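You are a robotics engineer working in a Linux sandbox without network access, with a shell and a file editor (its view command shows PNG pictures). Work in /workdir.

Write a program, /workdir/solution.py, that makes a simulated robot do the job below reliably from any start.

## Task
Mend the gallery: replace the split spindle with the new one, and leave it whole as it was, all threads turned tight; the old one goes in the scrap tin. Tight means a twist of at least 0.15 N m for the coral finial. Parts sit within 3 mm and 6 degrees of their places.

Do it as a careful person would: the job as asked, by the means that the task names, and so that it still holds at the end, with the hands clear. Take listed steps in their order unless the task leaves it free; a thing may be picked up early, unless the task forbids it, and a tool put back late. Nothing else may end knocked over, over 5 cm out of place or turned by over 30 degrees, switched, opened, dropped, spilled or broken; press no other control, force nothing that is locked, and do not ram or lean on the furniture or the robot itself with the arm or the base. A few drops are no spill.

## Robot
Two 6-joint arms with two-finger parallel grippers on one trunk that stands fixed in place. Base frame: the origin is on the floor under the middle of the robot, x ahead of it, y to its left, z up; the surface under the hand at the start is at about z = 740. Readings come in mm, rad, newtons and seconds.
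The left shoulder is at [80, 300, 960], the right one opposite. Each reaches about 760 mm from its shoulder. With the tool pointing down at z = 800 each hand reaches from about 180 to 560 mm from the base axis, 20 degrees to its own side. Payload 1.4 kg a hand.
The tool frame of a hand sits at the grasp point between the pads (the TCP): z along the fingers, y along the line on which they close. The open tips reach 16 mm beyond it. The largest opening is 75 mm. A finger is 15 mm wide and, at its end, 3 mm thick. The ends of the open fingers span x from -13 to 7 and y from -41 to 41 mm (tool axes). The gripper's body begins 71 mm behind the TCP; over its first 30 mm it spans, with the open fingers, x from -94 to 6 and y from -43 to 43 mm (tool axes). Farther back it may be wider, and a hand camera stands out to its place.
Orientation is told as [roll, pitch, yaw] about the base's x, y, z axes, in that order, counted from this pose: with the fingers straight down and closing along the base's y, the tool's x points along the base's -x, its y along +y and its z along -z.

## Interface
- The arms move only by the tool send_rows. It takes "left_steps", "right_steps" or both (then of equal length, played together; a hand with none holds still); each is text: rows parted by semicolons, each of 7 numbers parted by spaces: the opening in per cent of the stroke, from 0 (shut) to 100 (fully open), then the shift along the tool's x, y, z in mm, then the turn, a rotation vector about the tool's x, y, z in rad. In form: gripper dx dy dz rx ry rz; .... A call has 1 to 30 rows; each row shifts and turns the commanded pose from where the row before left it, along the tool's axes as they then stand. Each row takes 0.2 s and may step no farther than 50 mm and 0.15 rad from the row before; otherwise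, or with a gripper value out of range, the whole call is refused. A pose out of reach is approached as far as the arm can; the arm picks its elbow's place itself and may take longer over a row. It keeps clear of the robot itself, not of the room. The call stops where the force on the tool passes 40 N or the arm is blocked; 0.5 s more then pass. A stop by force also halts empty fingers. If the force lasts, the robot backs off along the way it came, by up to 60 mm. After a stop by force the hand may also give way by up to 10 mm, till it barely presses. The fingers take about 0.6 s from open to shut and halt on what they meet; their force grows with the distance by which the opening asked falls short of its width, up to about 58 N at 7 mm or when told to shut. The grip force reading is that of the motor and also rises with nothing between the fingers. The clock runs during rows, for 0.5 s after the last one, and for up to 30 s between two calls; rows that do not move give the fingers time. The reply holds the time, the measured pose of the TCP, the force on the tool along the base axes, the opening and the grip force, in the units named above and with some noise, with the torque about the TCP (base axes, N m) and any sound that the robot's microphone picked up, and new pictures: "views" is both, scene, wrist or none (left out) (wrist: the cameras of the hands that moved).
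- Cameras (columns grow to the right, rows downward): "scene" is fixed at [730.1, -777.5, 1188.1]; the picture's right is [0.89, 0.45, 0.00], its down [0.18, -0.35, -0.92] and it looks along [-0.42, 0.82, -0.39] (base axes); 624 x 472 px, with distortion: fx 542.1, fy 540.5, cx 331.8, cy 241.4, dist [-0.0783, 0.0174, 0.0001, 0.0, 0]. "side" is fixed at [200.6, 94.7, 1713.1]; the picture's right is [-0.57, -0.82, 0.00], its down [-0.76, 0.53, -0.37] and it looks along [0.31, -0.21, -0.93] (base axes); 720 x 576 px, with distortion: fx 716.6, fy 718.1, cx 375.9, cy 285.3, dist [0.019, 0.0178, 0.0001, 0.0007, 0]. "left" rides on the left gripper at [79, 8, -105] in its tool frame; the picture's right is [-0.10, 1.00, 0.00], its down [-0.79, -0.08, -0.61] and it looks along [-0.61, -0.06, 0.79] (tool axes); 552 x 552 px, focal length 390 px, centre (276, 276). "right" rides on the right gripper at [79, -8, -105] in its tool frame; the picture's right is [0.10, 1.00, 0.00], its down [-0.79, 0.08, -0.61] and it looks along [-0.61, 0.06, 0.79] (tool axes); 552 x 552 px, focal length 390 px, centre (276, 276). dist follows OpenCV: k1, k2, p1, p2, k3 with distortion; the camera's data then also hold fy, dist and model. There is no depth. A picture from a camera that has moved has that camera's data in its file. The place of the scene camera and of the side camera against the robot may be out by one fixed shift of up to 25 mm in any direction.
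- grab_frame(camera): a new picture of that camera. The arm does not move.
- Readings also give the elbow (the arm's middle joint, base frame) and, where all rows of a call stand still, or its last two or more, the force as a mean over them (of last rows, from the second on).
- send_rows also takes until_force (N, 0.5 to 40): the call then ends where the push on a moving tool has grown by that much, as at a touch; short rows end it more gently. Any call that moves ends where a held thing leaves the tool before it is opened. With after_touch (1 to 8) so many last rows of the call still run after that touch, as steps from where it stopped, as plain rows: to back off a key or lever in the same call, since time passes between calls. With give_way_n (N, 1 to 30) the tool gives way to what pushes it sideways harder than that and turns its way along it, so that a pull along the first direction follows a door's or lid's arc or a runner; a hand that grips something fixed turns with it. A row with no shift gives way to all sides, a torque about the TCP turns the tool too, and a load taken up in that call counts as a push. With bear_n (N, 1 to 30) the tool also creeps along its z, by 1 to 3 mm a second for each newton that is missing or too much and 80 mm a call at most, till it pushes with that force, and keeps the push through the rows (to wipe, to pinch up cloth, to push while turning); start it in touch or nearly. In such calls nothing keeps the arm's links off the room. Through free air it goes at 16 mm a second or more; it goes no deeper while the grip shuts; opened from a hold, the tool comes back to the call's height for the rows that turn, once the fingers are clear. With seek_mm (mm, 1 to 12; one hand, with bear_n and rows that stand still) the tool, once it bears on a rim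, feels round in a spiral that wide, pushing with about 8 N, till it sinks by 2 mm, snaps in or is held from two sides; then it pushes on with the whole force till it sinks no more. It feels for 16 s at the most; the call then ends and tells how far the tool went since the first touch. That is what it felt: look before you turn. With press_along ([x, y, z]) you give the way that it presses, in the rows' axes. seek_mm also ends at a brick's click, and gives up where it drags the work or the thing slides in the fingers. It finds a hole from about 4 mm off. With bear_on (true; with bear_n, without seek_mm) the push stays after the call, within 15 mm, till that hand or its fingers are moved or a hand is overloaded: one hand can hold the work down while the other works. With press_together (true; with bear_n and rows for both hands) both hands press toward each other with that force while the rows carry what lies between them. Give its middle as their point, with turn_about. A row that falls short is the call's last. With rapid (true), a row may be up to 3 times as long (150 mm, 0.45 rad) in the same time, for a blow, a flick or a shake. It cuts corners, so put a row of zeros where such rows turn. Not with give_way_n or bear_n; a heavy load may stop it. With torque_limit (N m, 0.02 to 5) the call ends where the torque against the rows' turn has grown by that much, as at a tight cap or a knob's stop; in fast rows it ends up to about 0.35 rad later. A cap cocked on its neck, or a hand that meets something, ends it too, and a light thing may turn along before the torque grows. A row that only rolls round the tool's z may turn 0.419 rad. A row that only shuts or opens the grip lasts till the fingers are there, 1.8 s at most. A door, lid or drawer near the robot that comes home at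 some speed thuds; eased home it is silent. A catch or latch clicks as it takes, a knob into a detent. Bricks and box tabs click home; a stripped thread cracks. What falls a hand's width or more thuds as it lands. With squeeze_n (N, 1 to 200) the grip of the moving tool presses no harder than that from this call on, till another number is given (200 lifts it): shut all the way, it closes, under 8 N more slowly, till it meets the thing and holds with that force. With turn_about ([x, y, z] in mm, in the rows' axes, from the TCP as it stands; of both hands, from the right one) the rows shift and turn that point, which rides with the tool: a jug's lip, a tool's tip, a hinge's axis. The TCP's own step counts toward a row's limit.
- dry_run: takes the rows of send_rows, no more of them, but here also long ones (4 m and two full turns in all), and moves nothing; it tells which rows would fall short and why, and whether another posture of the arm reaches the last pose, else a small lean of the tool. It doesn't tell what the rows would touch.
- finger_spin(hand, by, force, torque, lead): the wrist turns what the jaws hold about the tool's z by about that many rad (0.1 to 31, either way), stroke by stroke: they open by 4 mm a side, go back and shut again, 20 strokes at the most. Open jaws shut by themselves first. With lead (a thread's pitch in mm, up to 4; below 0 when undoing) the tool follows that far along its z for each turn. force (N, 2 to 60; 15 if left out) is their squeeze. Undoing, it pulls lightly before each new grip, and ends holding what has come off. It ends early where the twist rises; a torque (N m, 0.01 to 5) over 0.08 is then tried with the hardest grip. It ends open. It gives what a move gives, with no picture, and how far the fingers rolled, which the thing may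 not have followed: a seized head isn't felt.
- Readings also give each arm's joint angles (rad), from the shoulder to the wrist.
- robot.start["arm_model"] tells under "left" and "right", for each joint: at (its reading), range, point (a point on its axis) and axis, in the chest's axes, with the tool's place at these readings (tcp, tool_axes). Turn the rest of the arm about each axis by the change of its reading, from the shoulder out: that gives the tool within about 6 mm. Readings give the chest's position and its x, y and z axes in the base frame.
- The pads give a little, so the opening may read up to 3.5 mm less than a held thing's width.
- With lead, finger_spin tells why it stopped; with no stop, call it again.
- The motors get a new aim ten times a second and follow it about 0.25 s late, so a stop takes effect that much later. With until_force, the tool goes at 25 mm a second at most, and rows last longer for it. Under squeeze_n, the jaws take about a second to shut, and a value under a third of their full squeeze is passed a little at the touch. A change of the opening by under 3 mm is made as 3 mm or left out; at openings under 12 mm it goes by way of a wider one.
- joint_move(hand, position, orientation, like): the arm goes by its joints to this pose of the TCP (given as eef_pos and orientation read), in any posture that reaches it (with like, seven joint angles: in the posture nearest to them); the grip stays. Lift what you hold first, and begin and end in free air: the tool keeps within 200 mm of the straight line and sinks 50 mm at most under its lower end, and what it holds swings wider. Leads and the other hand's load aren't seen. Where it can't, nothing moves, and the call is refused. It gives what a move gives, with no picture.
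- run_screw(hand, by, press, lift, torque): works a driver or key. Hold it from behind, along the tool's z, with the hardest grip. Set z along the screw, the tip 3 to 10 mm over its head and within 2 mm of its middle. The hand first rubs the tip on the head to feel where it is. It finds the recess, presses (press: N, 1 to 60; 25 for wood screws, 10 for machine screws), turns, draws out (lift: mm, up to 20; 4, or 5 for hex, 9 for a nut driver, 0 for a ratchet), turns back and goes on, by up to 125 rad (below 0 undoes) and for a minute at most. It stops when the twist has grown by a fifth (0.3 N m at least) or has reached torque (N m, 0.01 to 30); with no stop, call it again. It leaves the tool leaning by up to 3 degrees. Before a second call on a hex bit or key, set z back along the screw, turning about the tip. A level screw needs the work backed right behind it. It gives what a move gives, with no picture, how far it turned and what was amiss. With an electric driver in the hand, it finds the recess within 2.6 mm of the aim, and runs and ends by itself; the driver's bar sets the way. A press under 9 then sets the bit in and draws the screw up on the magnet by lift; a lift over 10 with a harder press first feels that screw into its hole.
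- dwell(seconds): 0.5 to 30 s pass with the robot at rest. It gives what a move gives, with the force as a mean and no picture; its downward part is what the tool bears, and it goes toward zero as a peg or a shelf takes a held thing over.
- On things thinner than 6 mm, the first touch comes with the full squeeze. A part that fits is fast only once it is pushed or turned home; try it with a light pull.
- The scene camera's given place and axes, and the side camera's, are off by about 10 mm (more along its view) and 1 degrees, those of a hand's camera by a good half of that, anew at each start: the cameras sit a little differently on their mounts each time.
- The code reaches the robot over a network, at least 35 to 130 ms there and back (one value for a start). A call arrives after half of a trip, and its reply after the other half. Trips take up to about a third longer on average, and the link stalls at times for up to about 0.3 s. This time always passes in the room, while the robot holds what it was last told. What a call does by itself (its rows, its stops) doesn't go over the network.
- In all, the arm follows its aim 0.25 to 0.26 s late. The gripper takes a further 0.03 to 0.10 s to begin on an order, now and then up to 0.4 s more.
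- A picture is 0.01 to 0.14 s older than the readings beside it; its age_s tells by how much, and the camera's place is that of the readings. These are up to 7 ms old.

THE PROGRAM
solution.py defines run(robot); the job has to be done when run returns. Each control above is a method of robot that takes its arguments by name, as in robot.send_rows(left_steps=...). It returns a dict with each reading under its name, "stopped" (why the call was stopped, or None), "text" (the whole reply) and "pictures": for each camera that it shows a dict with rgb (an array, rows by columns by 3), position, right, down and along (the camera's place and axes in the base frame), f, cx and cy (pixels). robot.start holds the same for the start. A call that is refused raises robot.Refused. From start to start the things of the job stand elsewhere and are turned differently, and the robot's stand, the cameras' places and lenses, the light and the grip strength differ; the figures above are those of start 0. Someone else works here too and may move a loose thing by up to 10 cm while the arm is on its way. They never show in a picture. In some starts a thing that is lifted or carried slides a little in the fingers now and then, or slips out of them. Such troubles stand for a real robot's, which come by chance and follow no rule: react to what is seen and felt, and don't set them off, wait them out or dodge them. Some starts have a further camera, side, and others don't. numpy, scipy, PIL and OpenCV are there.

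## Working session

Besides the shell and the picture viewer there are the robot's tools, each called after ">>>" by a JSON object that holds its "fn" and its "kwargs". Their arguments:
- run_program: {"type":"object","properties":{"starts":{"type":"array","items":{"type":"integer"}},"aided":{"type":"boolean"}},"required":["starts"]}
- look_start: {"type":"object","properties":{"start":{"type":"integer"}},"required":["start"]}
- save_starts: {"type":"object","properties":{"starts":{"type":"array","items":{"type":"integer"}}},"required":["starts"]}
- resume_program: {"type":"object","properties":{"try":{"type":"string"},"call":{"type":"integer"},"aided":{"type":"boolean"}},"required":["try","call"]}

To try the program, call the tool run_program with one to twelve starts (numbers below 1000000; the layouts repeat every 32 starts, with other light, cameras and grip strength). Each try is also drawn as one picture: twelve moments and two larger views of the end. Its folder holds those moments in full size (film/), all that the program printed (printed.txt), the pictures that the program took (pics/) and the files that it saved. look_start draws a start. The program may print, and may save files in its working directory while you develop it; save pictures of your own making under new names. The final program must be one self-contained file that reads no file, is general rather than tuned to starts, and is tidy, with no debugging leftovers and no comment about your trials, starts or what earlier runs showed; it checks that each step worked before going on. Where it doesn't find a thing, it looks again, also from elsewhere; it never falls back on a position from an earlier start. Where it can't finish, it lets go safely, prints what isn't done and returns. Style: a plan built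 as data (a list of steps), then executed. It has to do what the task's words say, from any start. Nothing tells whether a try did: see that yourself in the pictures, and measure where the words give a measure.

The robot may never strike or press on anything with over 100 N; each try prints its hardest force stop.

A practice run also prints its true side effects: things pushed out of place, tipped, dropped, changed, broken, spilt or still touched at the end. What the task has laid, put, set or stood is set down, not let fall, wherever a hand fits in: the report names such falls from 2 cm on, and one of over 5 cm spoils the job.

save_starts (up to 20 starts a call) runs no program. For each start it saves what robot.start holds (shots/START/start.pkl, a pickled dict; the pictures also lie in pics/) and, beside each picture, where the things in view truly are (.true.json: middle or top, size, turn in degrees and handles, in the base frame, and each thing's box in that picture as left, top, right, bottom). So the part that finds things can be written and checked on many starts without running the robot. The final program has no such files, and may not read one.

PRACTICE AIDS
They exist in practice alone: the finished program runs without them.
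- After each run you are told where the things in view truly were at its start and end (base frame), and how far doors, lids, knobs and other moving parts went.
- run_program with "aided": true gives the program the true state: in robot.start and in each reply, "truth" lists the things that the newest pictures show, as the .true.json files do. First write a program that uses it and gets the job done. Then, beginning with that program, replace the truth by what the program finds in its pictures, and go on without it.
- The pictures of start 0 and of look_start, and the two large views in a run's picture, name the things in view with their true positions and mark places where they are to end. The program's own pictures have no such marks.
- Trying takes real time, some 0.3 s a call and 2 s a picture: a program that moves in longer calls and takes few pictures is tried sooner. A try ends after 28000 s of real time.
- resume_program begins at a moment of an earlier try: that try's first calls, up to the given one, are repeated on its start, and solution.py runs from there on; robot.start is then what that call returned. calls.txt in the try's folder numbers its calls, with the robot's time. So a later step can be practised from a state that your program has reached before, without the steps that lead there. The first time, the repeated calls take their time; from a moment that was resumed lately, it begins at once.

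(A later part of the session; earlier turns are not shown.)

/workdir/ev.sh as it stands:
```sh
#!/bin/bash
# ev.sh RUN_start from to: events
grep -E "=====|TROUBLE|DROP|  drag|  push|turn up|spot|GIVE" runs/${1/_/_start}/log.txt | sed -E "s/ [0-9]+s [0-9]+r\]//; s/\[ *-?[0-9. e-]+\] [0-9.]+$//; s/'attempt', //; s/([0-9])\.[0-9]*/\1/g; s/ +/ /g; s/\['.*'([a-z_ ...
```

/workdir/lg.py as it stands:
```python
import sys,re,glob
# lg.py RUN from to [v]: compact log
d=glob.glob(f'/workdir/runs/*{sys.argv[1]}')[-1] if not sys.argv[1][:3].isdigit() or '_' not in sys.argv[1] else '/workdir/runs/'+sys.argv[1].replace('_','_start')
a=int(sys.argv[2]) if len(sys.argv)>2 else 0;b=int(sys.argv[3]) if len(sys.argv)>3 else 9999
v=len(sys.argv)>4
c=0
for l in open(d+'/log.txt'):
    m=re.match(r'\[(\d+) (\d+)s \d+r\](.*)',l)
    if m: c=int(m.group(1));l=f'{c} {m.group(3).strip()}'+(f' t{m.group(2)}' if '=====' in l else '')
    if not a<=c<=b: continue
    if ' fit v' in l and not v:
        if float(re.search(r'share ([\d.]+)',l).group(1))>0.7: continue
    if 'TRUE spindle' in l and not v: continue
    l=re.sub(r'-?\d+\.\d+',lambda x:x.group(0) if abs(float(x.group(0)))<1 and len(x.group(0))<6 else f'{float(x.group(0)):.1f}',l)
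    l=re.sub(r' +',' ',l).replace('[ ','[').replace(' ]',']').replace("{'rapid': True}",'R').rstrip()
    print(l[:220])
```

>>> {"fn": "run_program", "kwargs": {"starts": [325,329,331,332,334,335,336,337,338,340,347,351], "aided": true}}

```text
start 325: the program ran to its end; ended at 570 s after 181 calls; force stops 0; side effects: none; picture: runs/025_start325/film.png
truly, at the start (base frame, mm): spindle middle [338.0, 239.0, 822.0], turned -45.0 degrees; spindle middle [575.0, -26.0, 796.0], turned -45.0 degrees; spindle middle [402.0, 175.0, 822.0], turned -45.0 degrees; spindle middle [433.0, 144.0, 822.0], turned -45.0 degrees; spindle middle [465.0, 112.0, 822.0], turned -45.0 degrees; gallery rail middle [402.0, 175.0, 859.0], turned -45.0 degrees; oak capping strip middle [402.0, 175.0, 870.0], turned -45.0 degrees; brass collar middle [303.0, 274.0, 878.0], turned -45.0 degrees; brass collar middle [501.0, 76.0, 878.0], turned -45.0 degrees; coral finial middle [303.0, 274.0, 899.0], turned -45.0 degrees; coral finial middle [501.0, 76.0, 899.0], turned -45.0 degrees; split spindle middle [370.0, 207.0, 822.0], turned -45.0 degrees; scrap tray top [204.0, 402.0, 756.0], turned -45.0 degrees; dresser gallery middle [377.0, 151.0, 822.0], turned -45.0 degrees; gallery leaflet middle [587.0, 334.0, 873.0], turned -44.0 degrees; repair work board middle [356.0, 129.0, 753.0], turned -45.0 degrees
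truly, at the end (base frame, mm): spindle middle [338.0, 239.0, 822.0], turned -45.0 degrees; spindle middle [575.0, -26.0, 796.0], turned -45.0 degrees; spindle middle [401.0, 175.0, 822.0], turned -45.0 degrees; spindle middle [433.0, 144.0, 822.0], turned -45.0 degrees; spindle middle [465.0, 112.0, 822.0], turned -45.0 degrees; gallery rail middle [402.0, 175.0, 859.0], turned -45.0 degrees; oak capping strip middle [333.0, 97.0, 756.0], turned -45.0 degrees; brass collar middle [407.0, 62.0, 795.0], turned -121.0 degrees; brass collar middle [522.0, -43.0, 755.0], turned -25.0 degrees; coral finial middle [308.0, 216.0, 807.0], turned 88.0 degrees; coral finial middle [431.0, -68.0, 769.0], turned -133.0 degrees; split spindle middle [370.0, 207.0, 822.0], turned -45.0 degrees; scrap tray top [204.0, 402.0, 756.0], turned -45.0 degrees; scrap tin middle [204.0, 402.0, 764.0], turned -45.0 degrees; dresser gallery middle [377.0, 151.0, 822.0], turned -45.0 degrees; paint-spattered t-shirt middle [326.0, 628.0, 780.0], its own corners (two of the hem, then the upper outer ends) [[236.0, 551.0, 742.0], [321.0, 650.0, 741.0], [329.0, 481.0, 741.0], [226.0, 625.0, 741.0]], the middle of its top edge [438.0, 705.0, 746.0], 13% lying open
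take off cap: induced drop
take off cap: no hand can move the cap
take off cap: no hand can move the cap
take off cap: no hand can move the cap
take off cap: no hand can move the cap
GAVE UP at 8

start 329: the program ran to its end; ended at 1420 s after 593 calls; force stops 0; side effects: none; picture: runs/025_start329/film.png
truly, at the start (base frame, mm): spindle middle [373.0, 204.0, 822.0], turned -45.0 degrees; spindle middle [610.0, -62.0, 796.0], turned -45.0 degrees; spindle middle [437.0, 140.0, 822.0], turned -45.0 degrees; spindle middle [469.0, 108.0, 822.0], turned -45.0 degrees; spindle middle [501.0, 76.0, 822.0], turned -45.0 degrees; gallery rail middle [437.0, 140.0, 859.0], turned -45.0 degrees; oak capping strip middle [437.0, 140.0, 870.0], turned -45.0 degrees; brass collar middle [338.0, 239.0, 878.0], turned -45.0 degrees; brass collar middle [536.0, 41.0, 878.0], turned -45.0 degrees; coral finial middle [338.0, 239.0, 899.0], turned -45.0 degrees; coral finial middle [536.0, 41.0, 899.0], turned -45.0 degrees; split spindle middle [405.0, 172.0, 822.0], turned -45.0 degrees; scrap tray top [239.0, 366.0, 756.0], turned -45.0 degrees; gallery leaflet middle [599.0, 334.0, 873.0], turned -36.0 degrees; scrap tin middle [239.0, 366.0, 764.0], turned -45.0 degrees; dresser gallery middle [412.0, 115.0, 822.0], turned -45.0 degrees
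truly, at the end (base frame, mm): spindle middle [374.0, 204.0, 822.0], turned -45.0 degrees; spindle middle [406.0, 172.0, 822.0], turned -30.0 degrees; spindle middle [438.0, 140.0, 822.0], turned -45.0 degrees; spindle middle [469.0, 108.0, 822.0], turned -45.0 degrees; spindle middle [501.0, 76.0, 822.0], turned -45.0 degrees; gallery rail middle [437.0, 141.0, 859.0], turned -45.0 degrees; oak capping strip middle [437.0, 140.0, 870.0], turned -45.0 degrees; brass collar middle [339.0, 240.0, 878.0], turned -50.0 degrees; brass collar middle [536.0, 40.0, 878.0], turned -43.0 degrees; coral finial middle [339.0, 240.0, 899.0], turned 57.0 degrees; coral finial middle [537.0, 41.0, 899.0], turned -126.0 degrees; split spindle middle [231.0, 364.0, 763.0], turned -106.0 degrees; scrap tray top [239.0, 366.0, 756.0], turned -45.0 degrees; scrap tin middle [239.0, 366.0, 764.0], turned -45.0 degrees; paint-spattered t-shirt middle [362.0, 593.0, 780.0], its own corners (two of the hem, then the upper outer ends) [[272.0, 516.0, 742.0], [356.0, 615.0, 741.0], [364.0, 446.0, 741.0], [261.0, 590.0, 741.0]], the middle of its top edge [474.0, 669.0, 746.0], 13% lying open; gallery leaflet middle [599.0, 334.0, 873.0], turned -36.0 degrees
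put on cap: induced drop
screw on left finial: the left finial is not where it should be
screw on right finial: induced drop

start 331: the program ran to its end; ended at 941 s after 297 calls; force stops 0; side effects: none; picture: runs/025_start331/film.png
truly, at the start (base frame, mm): spindle middle [458.0, -20.0, 822.0], turned -90.0 degrees; spindle middle [438.0, -375.0, 796.0], turned -90.0 degrees; spindle middle [458.0, -110.0, 822.0], turned -90.0 degrees; spindle middle [458.0, -155.0, 822.0], turned -90.0 degrees; spindle middle [458.0, -200.0, 822.0], turned -90.0 degrees; gallery rail middle [458.0, -110.0, 859.0], turned -90.0 degrees; oak capping strip middle [458.0, -110.0, 870.0], turned -90.0 degrees; brass collar middle [458.0, 30.0, 878.0], turned -90.0 degrees; brass collar middle [458.0, -250.0, 878.0], turned -90.0 degrees; coral finial middle [458.0, 30.0, 899.0], turned -90.0 degrees; coral finial middle [458.0, -250.0, 899.0], turned -90.0 degrees; split spindle middle [458.0, -65.0, 822.0], turned -90.0 degrees; scrap tray top [478.0, 190.0, 756.0], turned -90.0 degrees; scrap tin middle [478.0, 190.0, 764.0], turned -90.0 degrees; repair work board middle [393.0, -110.0, 753.0], turned -90.0 degrees; dresser gallery middle [423.0, -110.0, 822.0], turned -90.0 degrees
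truly, at the end (base frame, mm): spindle middle [462.0, -23.0, 822.0], turned -81.0 degrees; spindle middle [477.0, -372.0, 774.0], turned -88.0 degrees; spindle middle [462.0, -113.0, 822.0], turned -91.0 degrees; spindle middle [460.0, -158.0, 822.0], turned -90.0 degrees; spindle middle [460.0, -203.0, 822.0], turned -90.0 degrees; gallery rail middle [462.0, -114.0, 859.0], turned -91.0 degrees; oak capping strip middle [440.0, -254.0, 806.0], turned -71.0 degrees; brass collar middle [306.0, 85.0, 755.0], turned -105.0 degrees; brass collar middle [317.0, -375.0, 755.0], turned -123.0 degrees; coral finial middle [386.0, 131.0, 769.0], turned -102.0 degrees; coral finial middle [387.0, -352.0, 769.0], turned -130.0 degrees; split spindle middle [462.0, -68.0, 822.0], turned -88.0 degrees; scrap tray top [478.0, 190.0, 756.0], turned -90.0 degrees; scrap tin middle [478.0, 190.0, 764.0], turned -90.0 degrees; repair work board middle [393.0, -110.0, 753.0], turned -90.0 degrees; dresser gallery middle [426.0, -113.0, 822.0], turned -91.0 degrees
take off cap: induced drop
take off cap: the cap is not where it should be
take off cap: the cap is not where it should be
take off cap: the cap is not where it should be
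take off cap: the cap is not where it should be
GAVE UP at 8

start 332: the program ran to its end; ended at 1443 s after 586 calls; force stops 0; side effects: none; picture: runs/025_start332/film.png
truly, at the start (base frame, mm): spindle middle [458.0, -70.0, 822.0], turned -90.0 degrees; spindle middle [438.0, -425.0, 796.0], turned -90.0 degrees; spindle middle [458.0, -160.0, 822.0], turned -90.0 degrees; spindle middle [458.0, -205.0, 822.0], turned -90.0 degrees; spindle middle [458.0, -250.0, 822.0], turned -90.0 degrees; gallery rail middle [458.0, -160.0, 859.0], turned -90.0 degrees; oak capping strip middle [458.0, -160.0, 870.0], turned -90.0 degrees; brass collar middle [458.0, -20.0, 878.0], turned -90.0 degrees; brass collar middle [458.0, -300.0, 878.0], turned -90.0 degrees; coral finial middle [458.0, -20.0, 899.0], turned -90.0 degrees; coral finial middle [458.0, -300.0, 899.0], turned -90.0 degrees; split spindle middle [458.0, -115.0, 822.0], turned -90.0 degrees; scrap tray top [478.0, 140.0, 756.0], turned -90.0 degrees; dresser gallery middle [423.0, -160.0, 822.0], turned -90.0 degrees; repair work board middle [393.0, -160.0, 753.0], turned -90.0 degrees; scrap tin middle [478.0, 140.0, 764.0], turned -90.0 degrees
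truly, at the end (base frame, mm): spindle middle [458.0, -70.0, 822.0], turned -90.0 degrees; spindle middle [458.0, -115.0, 822.0], turned -45.0 degrees; spindle middle [458.0, -160.0, 822.0], turned -90.0 degrees; spindle middle [458.0, -205.0, 822.0], turned -90.0 degrees; spindle middle [458.0, -250.0, 822.0], turned -90.0 degrees; gallery rail middle [457.0, -161.0, 859.0], turned -90.0 degrees; oak capping strip middle [457.0, -161.0, 870.0], turned -90.0 degrees; brass collar middle [457.0, -20.0, 878.0], turned -74.0 degrees; brass collar middle [458.0, -300.0, 878.0], turned -73.0 degrees; coral finial middle [458.0, -20.0, 899.0], turned -54.0 degrees; coral finial middle [458.0, -300.0, 899.0], turned -120.0 degrees; split spindle middle [486.0, 151.0, 764.0], turned -44.0 degrees; scrap tray top [478.0, 140.0, 756.0], turned -90.0 degrees; dresser gallery middle [423.0, -160.0, 822.0], turned -90.0 degrees; repair work board middle [393.0, -160.0, 753.0], turned -90.0 degrees; scrap tin middle [478.0, 140.0, 764.0], turned -90.0 degrees
take off cap: induced drop
screw on left finial: induced drop

start 334: the program ran to its end; ended at 1236 s after 537 calls; force stops 0; side effects: none; picture: runs/025_start334/film.png
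truly, at the start (base frame, mm): spindle middle [408.0, -20.0, 822.0], turned -90.0 degrees; spindle middle [388.0, -375.0, 796.0], turned -90.0 degrees; spindle middle [408.0, -110.0, 822.0], turned -90.0 degrees; spindle middle [408.0, -155.0, 822.0], turned -90.0 degrees; spindle middle [408.0, -200.0, 822.0], turned -90.0 degrees; gallery rail middle [408.0, -110.0, 859.0], turned -90.0 degrees; oak capping strip middle [408.0, -110.0, 870.0], turned -90.0 degrees; brass collar middle [408.0, 30.0, 878.0], turned -90.0 degrees; brass collar middle [408.0, -250.0, 878.0], turned -90.0 degrees; coral finial middle [408.0, 30.0, 899.0], turned -90.0 degrees; coral finial middle [408.0, -250.0, 899.0], turned -90.0 degrees; split spindle middle [408.0, -65.0, 822.0], turned -90.0 degrees; scrap tray top [428.0, 190.0, 756.0], turned -90.0 degrees; scrap tin middle [428.0, 190.0, 764.0], turned -90.0 degrees; repair work board middle [343.0, -110.0, 753.0], turned -90.0 degrees; dresser gallery middle [373.0, -110.0, 822.0], turned -90.0 degrees
truly, at the end (base frame, mm): spindle middle [409.0, -20.0, 822.0], turned -90.0 degrees; spindle middle [409.0, -65.0, 822.0], turned -45.0 degrees; spindle middle [409.0, -110.0, 822.0], turned -90.0 degrees; spindle middle [409.0, -155.0, 822.0], turned -90.0 degrees; spindle middle [408.0, -200.0, 822.0], turned -90.0 degrees; gallery rail middle [408.0, -110.0, 859.0], turned -90.0 degrees; oak capping strip middle [408.0, -109.0, 870.0], turned -90.0 degrees; brass collar middle [409.0, 30.0, 878.0], turned 15.0 degrees; brass collar middle [408.0, -250.0, 878.0], turned -92.0 degrees; coral finial middle [409.0, 30.0, 899.0], turned -112.0 degrees; coral finial middle [409.0, -250.0, 899.0], turned -52.0 degrees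; split spindle middle [427.0, 185.0, 764.0], turned -16.0 degrees; scrap tray top [428.0, 190.0, 756.0], turned -90.0 degrees; scrap tin middle [428.0, 190.0, 764.0], turned -90.0 degrees; dresser gallery middle [374.0, -110.0, 822.0], turned -90.0 degrees; repair work board middle [343.0, -110.0, 753.0], turned -90.0 degrees
unscrew left finial: stopped in row 15 (left hand): the held thing left the tool; the commanded pose is now the measured one
put on rail: induced drop
put on left collar: induced drop

start 335: the program ran to its end; ended at 1401 s after 559 calls; force stops 0; side effects: none; picture: runs/025_start335/film.png
truly, at the start (base frame, mm): spindle middle [408.0, 30.0, 822.0], turned -90.0 degrees; spindle middle [388.0, -325.0, 796.0], turned -90.0 degrees; spindle middle [408.0, -60.0, 822.0], turned -90.0 degrees; spindle middle [408.0, -105.0, 822.0], turned -90.0 degrees; spindle middle [408.0, -150.0, 822.0], turned -90.0 degrees; gallery rail middle [408.0, -60.0, 859.0], turned -90.0 degrees; oak capping strip middle [408.0, -60.0, 870.0], turned -90.0 degrees; brass collar middle [408.0, 80.0, 878.0], turned -90.0 degrees; brass collar middle [408.0, -200.0, 878.0], turned -90.0 degrees; coral finial middle [408.0, 80.0, 899.0], turned -90.0 degrees; coral finial middle [408.0, -200.0, 899.0], turned -90.0 degrees; split spindle middle [408.0, -15.0, 822.0], turned -90.0 degrees; scrap tray top [428.0, 240.0, 756.0], turned -90.0 degrees; scrap tin middle [428.0, 240.0, 764.0], turned -90.0 degrees; dresser gallery middle [373.0, -60.0, 822.0], turned -90.0 degrees; repair work board middle [343.0, -60.0, 753.0], turned -90.0 degrees
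truly, at the end (base frame, mm): spindle middle [410.0, 29.0, 822.0], turned -91.0 degrees; spindle middle [410.0, -16.0, 822.0], turned -60.0 degrees; spindle middle [409.0, -61.0, 822.0], turned -91.0 degrees; spindle middle [409.0, -106.0, 822.0], turned -91.0 degrees; spindle middle [409.0, -151.0, 822.0], turned -90.0 degrees; gallery rail middle [410.0, -62.0, 859.0], turned -90.0 degrees; oak capping strip middle [410.0, -62.0, 870.0], turned -90.0 degrees; brass collar middle [410.0, 80.0, 878.0], turned -91.0 degrees; brass collar middle [408.0, -202.0, 878.0], turned -29.0 degrees; coral finial middle [411.0, 79.0, 899.0], turned -129.0 degrees; coral finial middle [409.0, -201.0, 899.0], turned -96.0 degrees; split spindle middle [428.0, 236.0, 764.0], turned -15.0 degrees; scrap tray top [428.0, 240.0, 756.0], turned -90.0 degrees; scrap tin middle [428.0, 240.0, 764.0], turned -90.0 degrees; repair work board middle [343.0, -60.0, 753.0], turned -90.0 degrees; dresser gallery middle [375.0, -61.0, 822.0], turned -90.0 degrees
put on cap: induced drop
put on right collar: the right collar is not where it should be
screw on right finial: induced drop

start 336: the program ran to its end; ended at 1906 s after 659 calls; force stops 0; side effects: none; picture: runs/025_start336/film.png
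truly, at the start (base frame, mm): spindle middle [408.0, 30.0, 822.0], turned -90.0 degrees; spindle middle [388.0, -325.0, 796.0], turned -90.0 degrees; spindle middle [408.0, -60.0, 822.0], turned -90.0 degrees; spindle middle [408.0, -105.0, 822.0], turned -90.0 degrees; spindle middle [408.0, -150.0, 822.0], turned -90.0 degrees; gallery rail middle [408.0, -60.0, 859.0], turned -90.0 degrees; oak capping strip middle [408.0, -60.0, 870.0], turned -90.0 degrees; brass collar middle [408.0, 80.0, 878.0], turned -90.0 degrees; brass collar middle [408.0, -200.0, 878.0], turned -90.0 degrees; coral finial middle [408.0, 80.0, 899.0], turned -90.0 degrees; coral finial middle [408.0, -200.0, 899.0], turned -90.0 degrees; split spindle middle [408.0, -15.0, 822.0], turned -90.0 degrees; scrap tray top [428.0, 240.0, 756.0], turned -90.0 degrees; scrap tin middle [428.0, 240.0, 764.0], turned -90.0 degrees; dresser gallery middle [373.0, -60.0, 822.0], turned -90.0 degrees; repair work board middle [343.0, -60.0, 753.0], turned -90.0 degrees
truly, at the end (base frame, mm): spindle middle [410.0, 29.0, 822.0], turned -90.0 degrees; spindle middle [409.0, -16.0, 822.0], turned -59.0 degrees; spindle middle [409.0, -61.0, 822.0], turned -90.0 degrees; spindle middle [409.0, -106.0, 822.0], turned -90.0 degrees; spindle middle [409.0, -151.0, 822.0], turned -91.0 degrees; gallery rail middle [409.0, -61.0, 859.0], turned -90.0 degrees; oak capping strip middle [410.0, -62.0, 870.0], turned -90.0 degrees; brass collar middle [348.0, 27.0, 795.0], turned 52.0 degrees; brass collar middle [268.0, -324.0, 755.0], turned 180.0 degrees; coral finial middle [339.0, 180.0, 769.0], turned -61.0 degrees; coral finial middle [368.0, -153.0, 807.0], turned -97.0 degrees; split spindle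 middle [427.0, 233.0, 764.0], turned -15.0 degrees; scrap tray top [428.0, 240.0, 756.0], turned -90.0 degrees; scrap tin middle [428.0, 240.0, 764.0], turned -90.0 degrees; repair work board middle [343.0, -60.0, 753.0], turned -90.0 degrees; dresser gallery middle [374.0, -60.0, 822.0], turned -90.0 degrees
take off cap: induced drop
put on rail: the rail will not go in
put on left collar: induced drop
put on left collar: the left collar is not where it should be
put on left collar: the left collar is not where it should be
put on left collar: no hand can move the left collar
put on left collar: the left collar is not where it should be
GAVE UP at 15

start 337: the program ran to its end; ended at 2364 s after 837 calls; force stops 0; side effects: none; picture: runs/025_start337/film.png
truly, at the start (base frame, mm): spindle middle [508.0, -70.0, 822.0], turned -90.0 degrees; spindle middle [488.0, -425.0, 796.0], turned -90.0 degrees; spindle middle [508.0, -160.0, 822.0], turned -90.0 degrees; spindle middle [508.0, -205.0, 822.0], turned -90.0 degrees; spindle middle [508.0, -250.0, 822.0], turned -90.0 degrees; gallery rail middle [508.0, -160.0, 859.0], turned -90.0 degrees; oak capping strip middle [508.0, -160.0, 870.0], turned -90.0 degrees; brass collar middle [508.0, -20.0, 878.0], turned -90.0 degrees; brass collar middle [508.0, -300.0, 878.0], turned -90.0 degrees; coral finial middle [508.0, -20.0, 899.0], turned -90.0 degrees; coral finial middle [508.0, -300.0, 899.0], turned -90.0 degrees; split spindle middle [508.0, -115.0, 822.0], turned -90.0 degrees; scrap tray top [528.0, 140.0, 756.0], turned -90.0 degrees; repair work board middle [443.0, -160.0, 753.0], turned -90.0 degrees; dresser gallery middle [473.0, -160.0, 822.0], turned -90.0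 degrees; scrap tin middle [528.0, 140.0, 764.0], turned -90.0 degrees
truly, at the end (base frame, mm): spindle middle [507.0, -70.0, 822.0], turned -90.0 degrees; spindle middle [507.0, -115.0, 822.0], turned -60.0 degrees; spindle middle [507.0, -160.0, 822.0], turned -89.0 degrees; spindle middle [507.0, -205.0, 822.0], turned -90.0 degrees; spindle middle [507.0, -250.0, 822.0], turned -90.0 degrees; gallery rail middle [507.0, -161.0, 859.0], turned -90.0 degrees; oak capping strip middle [507.0, -161.0, 870.0], turned -90.0 degrees; brass collar middle [507.0, -21.0, 878.0], turned -80.0 degrees; brass collar middle [506.0, -300.0, 878.0], turned -92.0 degrees; coral finial middle [507.0, -20.0, 899.0], turned 37.0 degrees; coral finial middle [507.0, -300.0, 899.0], turned 101.0 degrees; split spindle middle [539.0, 146.0, 764.0], turned -45.0 degrees; scrap tray top [528.0, 140.0, 756.0], turned -90.0 degrees; repair work board middle [443.0, -160.0, 753.0], turned -90.0 degrees; dresser gallery middle [472.0, -160.0, 822.0], turned -90.0 degrees
take off cap: stopped in row 7 (right hand): the held thing left the tool; the commanded pose is now the measured one
take off cap: induced drop
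take off cap: no hand can move the cap
put on left collar: induced drop

start 338: the program ran to its end; ended at 610 s after 232 calls; force stops 0; side effects: none; picture: runs/025_start338/film.png
truly, at the start (base frame, mm): spindle middle [408.0, -20.0, 822.0], turned -90.0 degrees; spindle middle [388.0, -375.0, 796.0], turned -90.0 degrees; spindle middle [408.0, -110.0, 822.0], turned -90.0 degrees; spindle middle [408.0, -155.0, 822.0], turned -90.0 degrees; spindle middle [408.0, -200.0, 822.0], turned -90.0 degrees; gallery rail middle [408.0, -110.0, 859.0], turned -90.0 degrees; oak capping strip middle [408.0, -110.0, 870.0], turned -90.0 degrees; brass collar middle [408.0, 30.0, 878.0], turned -90.0 degrees; brass collar middle [408.0, -250.0, 878.0], turned -90.0 degrees; coral finial middle [408.0, 30.0, 899.0], turned -90.0 degrees; coral finial middle [408.0, -250.0, 899.0], turned -90.0 degrees; split spindle middle [408.0, -65.0, 822.0], turned -90.0 degrees; scrap tray top [428.0, 190.0, 756.0], turned -90.0 degrees; scrap tin middle [428.0, 190.0, 764.0], turned -90.0 degrees; repair work board middle [343.0, -110.0, 753.0], turned -90.0 degrees; dresser gallery middle [373.0, -110.0, 822.0], turned -90.0 degrees
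truly, at the end (base frame, mm): spindle middle [409.0, -20.0, 822.0], turned -90.0 degrees; spindle middle [388.0, -375.0, 796.0], turned -90.0 degrees; spindle middle [409.0, -110.0, 822.0], turned -90.0 degrees; spindle middle [409.0, -155.0, 822.0], turned -90.0 degrees; spindle middle [409.0, -200.0, 822.0], turned -90.0 degrees; gallery rail middle [408.0, -110.0, 859.0], turned -90.0 degrees; oak capping strip middle [336.0, -107.0, 796.0], turned -89.0 degrees; brass collar middle [266.0, 158.0, 755.0], turned -119.0 degrees; brass collar middle [266.0, -374.0, 755.0], turned -135.0 degrees; coral finial middle [339.0, 132.0, 769.0], turned -122.0 degrees; coral finial middle [335.0, -349.0, 769.0], turned 165.0 degrees; split spindle middle [409.0, -65.0, 822.0], turned -90.0 degrees; scrap tray top [428.0, 190.0, 756.0], turned -90.0 degrees; scrap tin middle [428.0, 190.0, 764.0], turned -90.0 degrees; dresser gallery middle [374.0, -110.0, 822.0], turned -90.0 degrees; repair work board middle [343.0, -110.0, 753.0], turned -90.0 degrees
take off cap: induced drop
take off cap: the fingers do not get round the cap
take off cap: the fingers do not get round the cap
take off cap: the fingers do not get round the cap
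take off cap: the fingers do not get round the cap
GAVE UP at 8

start 340: the program ran to its end; ended at 1415 s after 596 calls; force stops 0; side effects: none; picture: runs/025_start340/film.png
truly, at the start (base frame, mm): spindle middle [458.0, -20.0, 822.0], turned -90.0 degrees; spindle middle [438.0, -375.0, 796.0], turned -90.0 degrees; spindle middle [458.0, -110.0, 822.0], turned -90.0 degrees; spindle middle [458.0, -155.0, 822.0], turned -90.0 degrees; spindle middle [458.0, -200.0, 822.0], turned -90.0 degrees; gallery rail middle [458.0, -110.0, 859.0], turned -90.0 degrees; oak capping strip middle [458.0, -110.0, 870.0], turned -90.0 degrees; brass collar middle [458.0, 30.0, 878.0], turned -90.0 degrees; brass collar middle [458.0, -250.0, 878.0], turned -90.0 degrees; coral finial middle [458.0, 30.0, 899.0], turned -90.0 degrees; coral finial middle [458.0, -250.0, 899.0], turned -90.0 degrees; split spindle middle [458.0, -65.0, 822.0], turned -90.0 degrees; scrap tray top [478.0, 190.0, 756.0], turned -90.0 degrees; scrap tin middle [478.0, 190.0, 764.0], turned -90.0 degrees; repair work board middle [393.0, -110.0, 753.0], turned -90.0 degrees; dresser gallery middle [423.0, -110.0, 822.0], turned -90.0 degrees
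truly, at the end (base frame, mm): spindle middle [458.0, -20.0, 822.0], turned -90.0 degrees; spindle middle [458.0, -66.0, 822.0], turned -45.0 degrees; spindle middle [458.0, -110.0, 822.0], turned -90.0 degrees; spindle middle [458.0, -155.0, 822.0], turned -90.0 degrees; spindle middle [458.0, -200.0, 822.0], turned -90.0 degrees; gallery rail middle [458.0, -111.0, 859.0], turned -90.0 degrees; oak capping strip middle [458.0, -110.0, 870.0], turned -90.0 degrees; brass collar middle [458.0, 30.0, 878.0], turned -101.0 degrees; brass collar middle [458.0, -251.0, 878.0], turned -92.0 degrees; coral finial middle [459.0, 30.0, 899.0], turned -29.0 degrees; coral finial middle [458.0, -250.0, 899.0], turned -65.0 degrees; split spindle middle [478.0, 180.0, 764.0], turned -16.0 degrees; scrap tray top [478.0, 190.0, 756.0], turned -90.0 degrees; scrap tin middle [478.0, 190.0, 764.0], turned -90.0 degrees; repair work board middle [393.0, -110.0, 753.0], turned -90.0 degrees; dresser gallery middle [424.0, -110.0, 822.0], turned -90.0 degrees
put on rail: induced drop
screw on right finial: the right finial is not where it should be
screw on right finial: induced drop

start 347: the program ran to its end; ended at 1402 s after 610 calls; force stops 0; side effects: none; picture: runs/025_start347/film.png
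truly, at the start (base frame, mm): spindle middle [458.0, -120.0, 822.0], turned -90.0 degrees; spindle middle [438.0, -475.0, 796.0], turned -90.0 degrees; spindle middle [458.0, -210.0, 822.0], turned -90.0 degrees; spindle middle [458.0, -255.0, 822.0], turned -90.0 degrees; spindle middle [458.0, -300.0, 822.0], turned -90.0 degrees; gallery rail middle [458.0, -210.0, 859.0], turned -90.0 degrees; oak capping strip middle [458.0, -210.0, 870.0], turned -90.0 degrees; brass collar middle [458.0, -70.0, 878.0], turned -90.0 degrees; brass collar middle [458.0, -350.0, 878.0], turned -90.0 degrees; coral finial middle [458.0, -70.0, 899.0], turned -90.0 degrees; coral finial middle [458.0, -350.0, 899.0], turned -90.0 degrees; split spindle middle [458.0, -165.0, 822.0], turned -90.0 degrees; scrap tray top [478.0, 90.0, 756.0], turned -90.0 degrees; dresser gallery middle [423.0, -210.0, 822.0], turned -90.0 degrees; repair work board middle [393.0, -210.0, 753.0], turned -90.0 degrees; scrap tin middle [478.0, 90.0, 764.0], turned -90.0 degrees
truly, at the end (base frame, mm): spindle middle [458.0, -120.0, 822.0], turned -90.0 degrees; spindle middle [458.0, -164.0, 822.0], turned -45.0 degrees; spindle middle [458.0, -210.0, 822.0], turned -90.0 degrees; spindle middle [458.0, -255.0, 822.0], turned -90.0 degrees; spindle middle [459.0, -299.0, 822.0], turned -90.0 degrees; gallery rail middle [458.0, -210.0, 859.0], turned -90.0 degrees; oak capping strip middle [459.0, -210.0, 870.0], turned -90.0 degrees; brass collar middle [458.0, -70.0, 878.0], turned -88.0 degrees; brass collar middle [458.0, -349.0, 878.0], turned -86.0 degrees; coral finial middle [458.0, -69.0, 899.0], turned 126.0 degrees; coral finial middle [459.0, -349.0, 899.0], turned -113.0 degrees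; split spindle middle [485.0, 92.0, 764.0], turned -76.0 degrees; scrap tray top [478.0, 90.0, 756.0], turned -90.0 degrees; dresser gallery middle [424.0, -209.0, 822.0], turned -90.0 degrees; repair work board middle [393.0, -210.0, 753.0], turned -90.0 degrees
put on cap: induced drop
screw on left finial: induced drop

start 351: the program ran to its end; ended at 1239 s after 536 calls; force stops 0; side effects: none; picture: runs/025_start351/film.png
truly, at the start (base frame, mm): spindle middle [458.0, 30.0, 822.0], turned -90.0 degrees; spindle middle [438.0, -325.0, 796.0], turned -90.0 degrees; spindle middle [458.0, -60.0, 822.0], turned -90.0 degrees; spindle middle [458.0, -105.0, 822.0], turned -90.0 degrees; spindle middle [458.0, -150.0, 822.0], turned -90.0 degrees; gallery rail middle [458.0, -60.0, 859.0], turned -90.0 degrees; oak capping strip middle [458.0, -60.0, 870.0], turned -90.0 degrees; brass collar middle [458.0, 80.0, 878.0], turned -90.0 degrees; brass collar middle [458.0, -200.0, 878.0], turned -90.0 degrees; coral finial middle [458.0, 80.0, 899.0], turned -90.0 degrees; coral finial middle [458.0, -200.0, 899.0], turned -90.0 degrees; split spindle middle [458.0, -15.0, 822.0], turned -90.0 degrees; scrap tray top [478.0, 240.0, 756.0], turned -90.0 degrees; scrap tin middle [478.0, 240.0, 764.0], turned -90.0 degrees; repair work board middle [393.0, -60.0, 753.0], turned -90.0 degrees; dresser gallery middle [423.0, -60.0, 822.0], turned -90.0 degrees
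truly, at the end (base frame, mm): spindle middle [460.0, 30.0, 822.0], turned -90.0 degrees; spindle middle [460.0, -15.0, 822.0], turned -60.0 degrees; spindle middle [459.0, -60.0, 822.0], turned -90.0 degrees; spindle middle [459.0, -105.0, 822.0], turned -90.0 degrees; spindle middle [459.0, -150.0, 822.0], turned -90.0 degrees; gallery rail middle [459.0, -61.0, 859.0], turned -90.0 degrees; oak capping strip middle [459.0, -61.0, 870.0], turned -90.0 degrees; brass collar middle [460.0, 80.0, 878.0], turned -91.0 degrees; brass collar middle [460.0, -200.0, 878.0], turned -102.0 degrees; coral finial middle [460.0, 80.0, 899.0], turned 147.0 degrees; coral finial middle [459.0, -200.0, 899.0], turned -163.0 degrees; split spindle middle [478.0, 229.0, 764.0], turned -15.0 degrees; scrap tray top [478.0, 240.0, 756.0], turned -90.0 degrees; scrap tin middle [478.0, 240.0, 764.0], turned -90.0 degrees; repair work board middle [393.0, -60.0, 753.0], turned -90.0 degrees
take off rail: induced drop
put on right collar: induced drop
```

```bash
cd /workdir; for s in 325 331 338 332 336 337; do echo "== $s"; ./ev.sh 025_$s 8 9 24; done; ./ev.sh 025_336 15 16
```

```text
== 325
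150 ===== 8 take_off ['cap']
157 DROP cap row 9 of 18 at [ 6 -119 93 ]
168 spot cap [ 7 -101 4] 1e-06 
168 TROUBLE no hand can move the cap ['take_off', 'fetch']
177 GIVE UP
181 ===== end
== 331
159 ===== 8 take_off ['cap']
169 DROP cap row 5 of 18 at [ -5 -60 148]
180 spot cap [ -2 -10 44] 0 
180 push left [130 0 0] [135 0 0] [-171 -10 48] [ 0 0 -0]
194 spot cap [122 -31 53 ] 90 
194 turn up right 60 [ 0 -186 19] 1 1
198 TROUBLE the cap is not where it should be take.confirm
208 spot cap [123 -21 53 ] 90 
208 turn up right 60 [ -0 -153 19] 1 1
212 TROUBLE the cap is not where it should be take.confirm
274 spot cap [132 -29 53 ] 90 
274 turn up right 60 [ 0 -153 19] 1 1
278 TROUBLE the cap is not where it should be take.confirm
288 spot cap [129 -26 53 ] 89 
288 turn up right 60 [ 0 -153 19] 1 1
292 TROUBLE the cap is not where it should be take.confirm
292 GIVE UP
297 ===== end
== 338
140 ===== 8 take_off ['cap']
150 DROP cap row 5 of 18 at [ -7 -60 144]
161 spot cap [ -1 -32 44] 1e-06 
161 push left [ 0 -44 0] [ 0 -47 0 ] [ -1 -10 47] [ 0 0 -0]
174 spot cap [ -2 -71 44] 0 
184 TROUBLE the fingers do not get round the cap fetch.take
227 GIVE UP
232 ===== end
== 332
152 ===== 8 take_off ['cap']
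159 DROP cap row 6 of 18 at [ -3 -79 137 ]
170 spot cap [ 4 -48 44] 8e-07 
170 push left [ 0 -28 0] [ 0 -32 0 ] [ 4 -20 48] [ 0 0 -0]
183 spot cap [ 2 -70 44] 0 
183 turn up right 0 [ 0 -190 8] 1 1
206 spot cap [ 1 -191 12] 0 
224 ===== 9 take_off ['rail']
== 336
144 ===== 8 take_off ['cap']
152 DROP cap row 9 of 18 at [ -6 -116 91]
163 spot cap [ -0 -119 9 ] 26 
163 push left [ 0 -12 0] [ 0 -15 0 ] [ -0 -99 7] [ 0 0 -0]
175 spot cap [ -2 -122 10] 36 
175 push right [ 0 -12 0] [ 0 -16 0 ] [ -2 -103 5] [ 0 0 -0]
187 spot cap [ -3 -132 12] 0 
201 ===== 9 take_off ['rail']
== 337
171 ===== 8 take_off ['cap']
183 TROUBLE  7 (right hand): the held thing left the tool sd.go
192 spot cap [ 0 0 118] 0 
201 DROP cap row 7 of 18 at [ -5 -97 136]
212 spot cap [ -0 -118 9] 26 
212 push left [ 0 -12 0] [ 0 -16 0 ] [ -0 -96 7] [ 0 0 -0]
225 spot cap [ -1 -120 9] 34 
225 push left [ 0 -12 0] [ 0 -16 0 ] [ -1 -98 6] [ 0 0 -0]
238 spot cap [ -3 -120 9] 35 
238 push left [ 0 -12 0] [ 0 -16 0 ] [ -3 -99 6] [ 0 0 -0]
251 spot cap [ -7 -120 10] 34 
251 push left [ 0 -12 0] [ 0 -17 0 ] [ -7 -99 7] [ 0 0 -0]
264 spot cap [ -10 -121 10] 39 
264 push left [ 0 -12 0] [ 0 -16 0 ] [ -10 -100 7] [ 0 0 -0]
277 spot cap [ -13 -120 9] 34 
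277 push left [ 0 -12 0] [ 0 -17 0 ] [-13 -98 6] [ 0 0 -0]
290 spot cap [ -16 -120 10] 32 
290 TROUBLE no hand can move the cap ['take_off', 'fetch']
293 push left [ 0 -12 0] [ 0 -17 0 ] [-16 -98 7] [ 0 0 -0]
306 spot cap [ -19 -121 10 ] 35 
306 push left [ 0 -12 0] [ 0 -17 0 ] [-19 -99 7 ] [ 0 0 -0]
319 spot cap [ -20 -120 9] 32 
319 push left [ 0 -12 0] [ 0 -15 0 ] [-20 -96 5 ] [ 0 0 -0]
332 spot cap [ -24 -132 12] 0 
382 ===== 15 put_on ['left collar']
390 DROP left collar row 21 of 24 at [-141 0 153 ]
401 spot left collar [-127 -75 43 ] 180 
401 turn up left 85 [-213 -130 11] 1 1
426 spot left collar [-192 -129 3 ] 180 
426 turn up left 85 [-113 -66 51] 0 0
450 spot left collar [-89 -63 43 ] 180 
450 turn up right 85 [ -3 -67 51] 1 1
461 TROUBLE the left collar is not where it should be take.confirm
472 spot left collar [-89 -63 43 ] 180 
472 turn up right 85 [ -3 -67 51] 1 1
483 TROUBLE the left collar is not where it should be take.confirm
494 spot left collar [-89 -63 43 ] 180 
494 turn up right 85 [ -3 -67 51] 1 1
518 spot left collar [ 16 -59 43 ] 180 
518 turn up left 85 [-213 -130 11] 0 1
544 spot left collar [-193 -132 3 ] 180 
544 turn up left 85 [-113 -66 51] 0 0
568 spot left collar [-86 -62 43 ] 180 
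568 turn up right 85 [ -3 -67 51] 1 1
592 spot left collar [ 18 -60 43 ] 180 
592 turn up left 85 [-213 -130 11] 0 1
618 spot left collar [-192 -128 3 ] 179 
618 turn up left 85 [-113 -66 51] 0 0
642 spot left collar [-86 -61 43 ] 180 
642 TROUBLE no hand can move the left collar ['put_on', 'fetch']
645 turn up right 85 [ -3 -67 51] 1 1
654 TROUBLE the left collar is not where it should be take.confirm
654 GIVE UP
659 ===== end
```

```bash
cd /workdir; python3 lg.py 025_338 174 196 | grep -v " fit v" | cut -c1-150 | head -22; python3 lg.py 025_331 171 180 | grep -E "TRUE oak|examine|spot" ; python3 lg.py 025_331 171 180 | grep -oE "fit v[0-9]+" | uniq | tr '\n' ' '; python3 lg.py 025_336 450 461 | cut -c1-150 | tail -14
```

```text
174 examine [175.3 171.1 168.8 144.9 164.9 167.1 145.4 161.8] 326.5 373.0
174 spot cap [-3.0 -72.0 44.5] 0.0 [-3.0 -72.0 39.6 -0.01 0.05 1.3] 0.9
175 r g<travel 26 pad [-44.4 -72.3 69.8] err [-1.4 0.91 -1.1] F [-0.5 -0.5 0.] [-0.01 -0.02 -0.06] op 42.0 0.0
176 confirm cap [-3.0 -72.6 40. -0. 0. 1.3]
177 r g<take 10 pad [-42.9 -74.5 54.0] err [0.09 -0.67 7.0] F [-0.6 0.2 5.8] [0.04 0.11 -0.02] op 42.0 0.2
178 confirm cap [-3.0 -72.6 40. -0. -0. 1.3]
179 r g<take 13 pad [-42.1 -73.7 54.2] err [0.74 -0.65 7.2] F [-0.5 0.7 6.5] [0.05 0.17 -0.02] op 42.0 0.1
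180 confirm cap [-3.0 -72.6 40. -0. -0. 1.3]
181 r g<take 13 pad [-41.8 -73.2 54.4] err [1.7 0.1 7.4] F [-0.2 0.6 6.7] [0.04 0.17 -0.01] op 42.0 0.0
182 confirm cap [-3.0 -72.7 40. -0. -0. 1.3]
183 r g<take 13 pad [-44.6 -74.0 54.3] err [-0.04 -0.04 7.3] F [-1.1 -0.2 6.9] [0.09 0.12 -0.02] op 42.0 0.1
184 confirm cap [-3.0 -72.7 40. -0. -0. 1.3]
184 TROUBLE the fingers do not get round the cap ['attempt', 'take_off', 'fetch', 'take']
186 r g<withdraw 1 pad [-44.6 -73.8 54.4] err [-2.1 0.92 11.4] F [-0.4 0.5 5.7] [0.06 0.14 -0.01] op 42.0 0.0 {'squeeze_n': 200}
187 r g<withdraw 9 pad [-44.4 -74.8 93.5] err [0.21 -1.0 -0.84] F [-0.1 -0.3 -0.8] [0.04 0. 0.03] op 42.0 0.1
189 r g<travel 10 pad [-2.9 -74.0 69.8] err [0.04 -0.99 -1.0] F [-0.3 0. -0.1] [-0.04 0.01 -0.02] op 42.0 0.1
190 confirm cap [-3.0 -72.7 40. -0. -0. 1.3]
191 r g<take 11 pad [-2.5 -74.8 54.0] err [0.4 -1.7 7.1] F [-2.5 -0.6 6.6] [0.06 0.13 0.03] op 42.1 0.5
192 confirm cap [-3.0 -72.7 40. -0. -0. 1.3]
193 r g<take 13 pad [-2.4 -73.3 54.4] err [1.1 -1.8 7.4] F [-1.3 -0.5 6.7] [0.09 0.19 0.] op 42.0 0.0
194 confirm cap [-3.0 -72.7 40. -0. -0. 1.3]
195 r g<take 13 pad [-2.7 -73.3 54.4] err [1.4 -1.8 7.4] F [-0.4 -0.8 6.6] [0.07 0.19 0.03] op 42.0 0.0
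176 TRUE oak capping strip [-1. -19. 54.] tilt 90 yaw 0.0
180 examine [-46.9 23.1 42.5 17.0 4.3 43.7 43.5 43.5] 121.2 173.0
180 spot cap [-2.0 -10.6 44.5] 0.0 [-2.1 -11.0 39.9 -5.3 0.31 0.39] 0.7
fit v64 fit v65 fit v66 450 turn up right 85.0 [-3.0 -67.7 51.7] 1.0 1.0
451 l g<travel 23 pad [-418.6 -137.8 293.9] err [0.53 -0.39 0.85] F [1.2 1. 1.] [0.03 0.05 0.04] op 74.8 0.0
452 r g<travel 24 pad [-82.9 -69.1 82.4] err [2.4 -3.4 -2.6] F [-1. 0.7 0.3] [0.01 -0.01 -0.03] op 36.8 0.0
453 confirm left collar [-88.8 -63.8 47. -1.4 179.1 0.]
454 r g<take 11 pad [-85.2 -66.7 52.2] err [-0.42 -0.58 2.1] F [-0.4 -0.5 1.3] [0.04 0.02 -0.02] op 36.8 0.0
455 confirm left collar [-90.2 -63.0 47.0 -1.4 179.1 0.]
456 r g<take 11 pad [-88.7 -63.5 52.6] err [-2.2 1.2 4.1] F [-0.2 0.7 0.6] [0.01 0. 0.] op 36.8 0.0
457 confirm left collar [-90.2 -63.3 47.0 -1.4 179.1 0.]
458 r g<take 11 pad [-87.4 -64.8 52.4] err [-1.8 1.1 5.4] F [-1.6 -0.1 0.5] [0. 0.07 -0.02] op 36.8 0.1
459 confirm left collar [-90.3 -63.1 47.0 -1.4 179.1 0.]
460 r g<take 11 pad [-87.8 -64.2 52.2] err [-2.6 1.6 6.7] F [-0.9 0.5 1.6] [0. 0.03 -0.03] op 36.8 0.1
461 fit v195 brass 3 share 0.00 n 0 off None
461 confirm left collar [-90.3 -63.1 47.0 -1.4 179.1 0.]
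461 TROUBLE the left collar is not where it should be ['attempt', 'put_on', 'fetch', '<genexpr>', 'turn_up', 'take', 'confirm']
```

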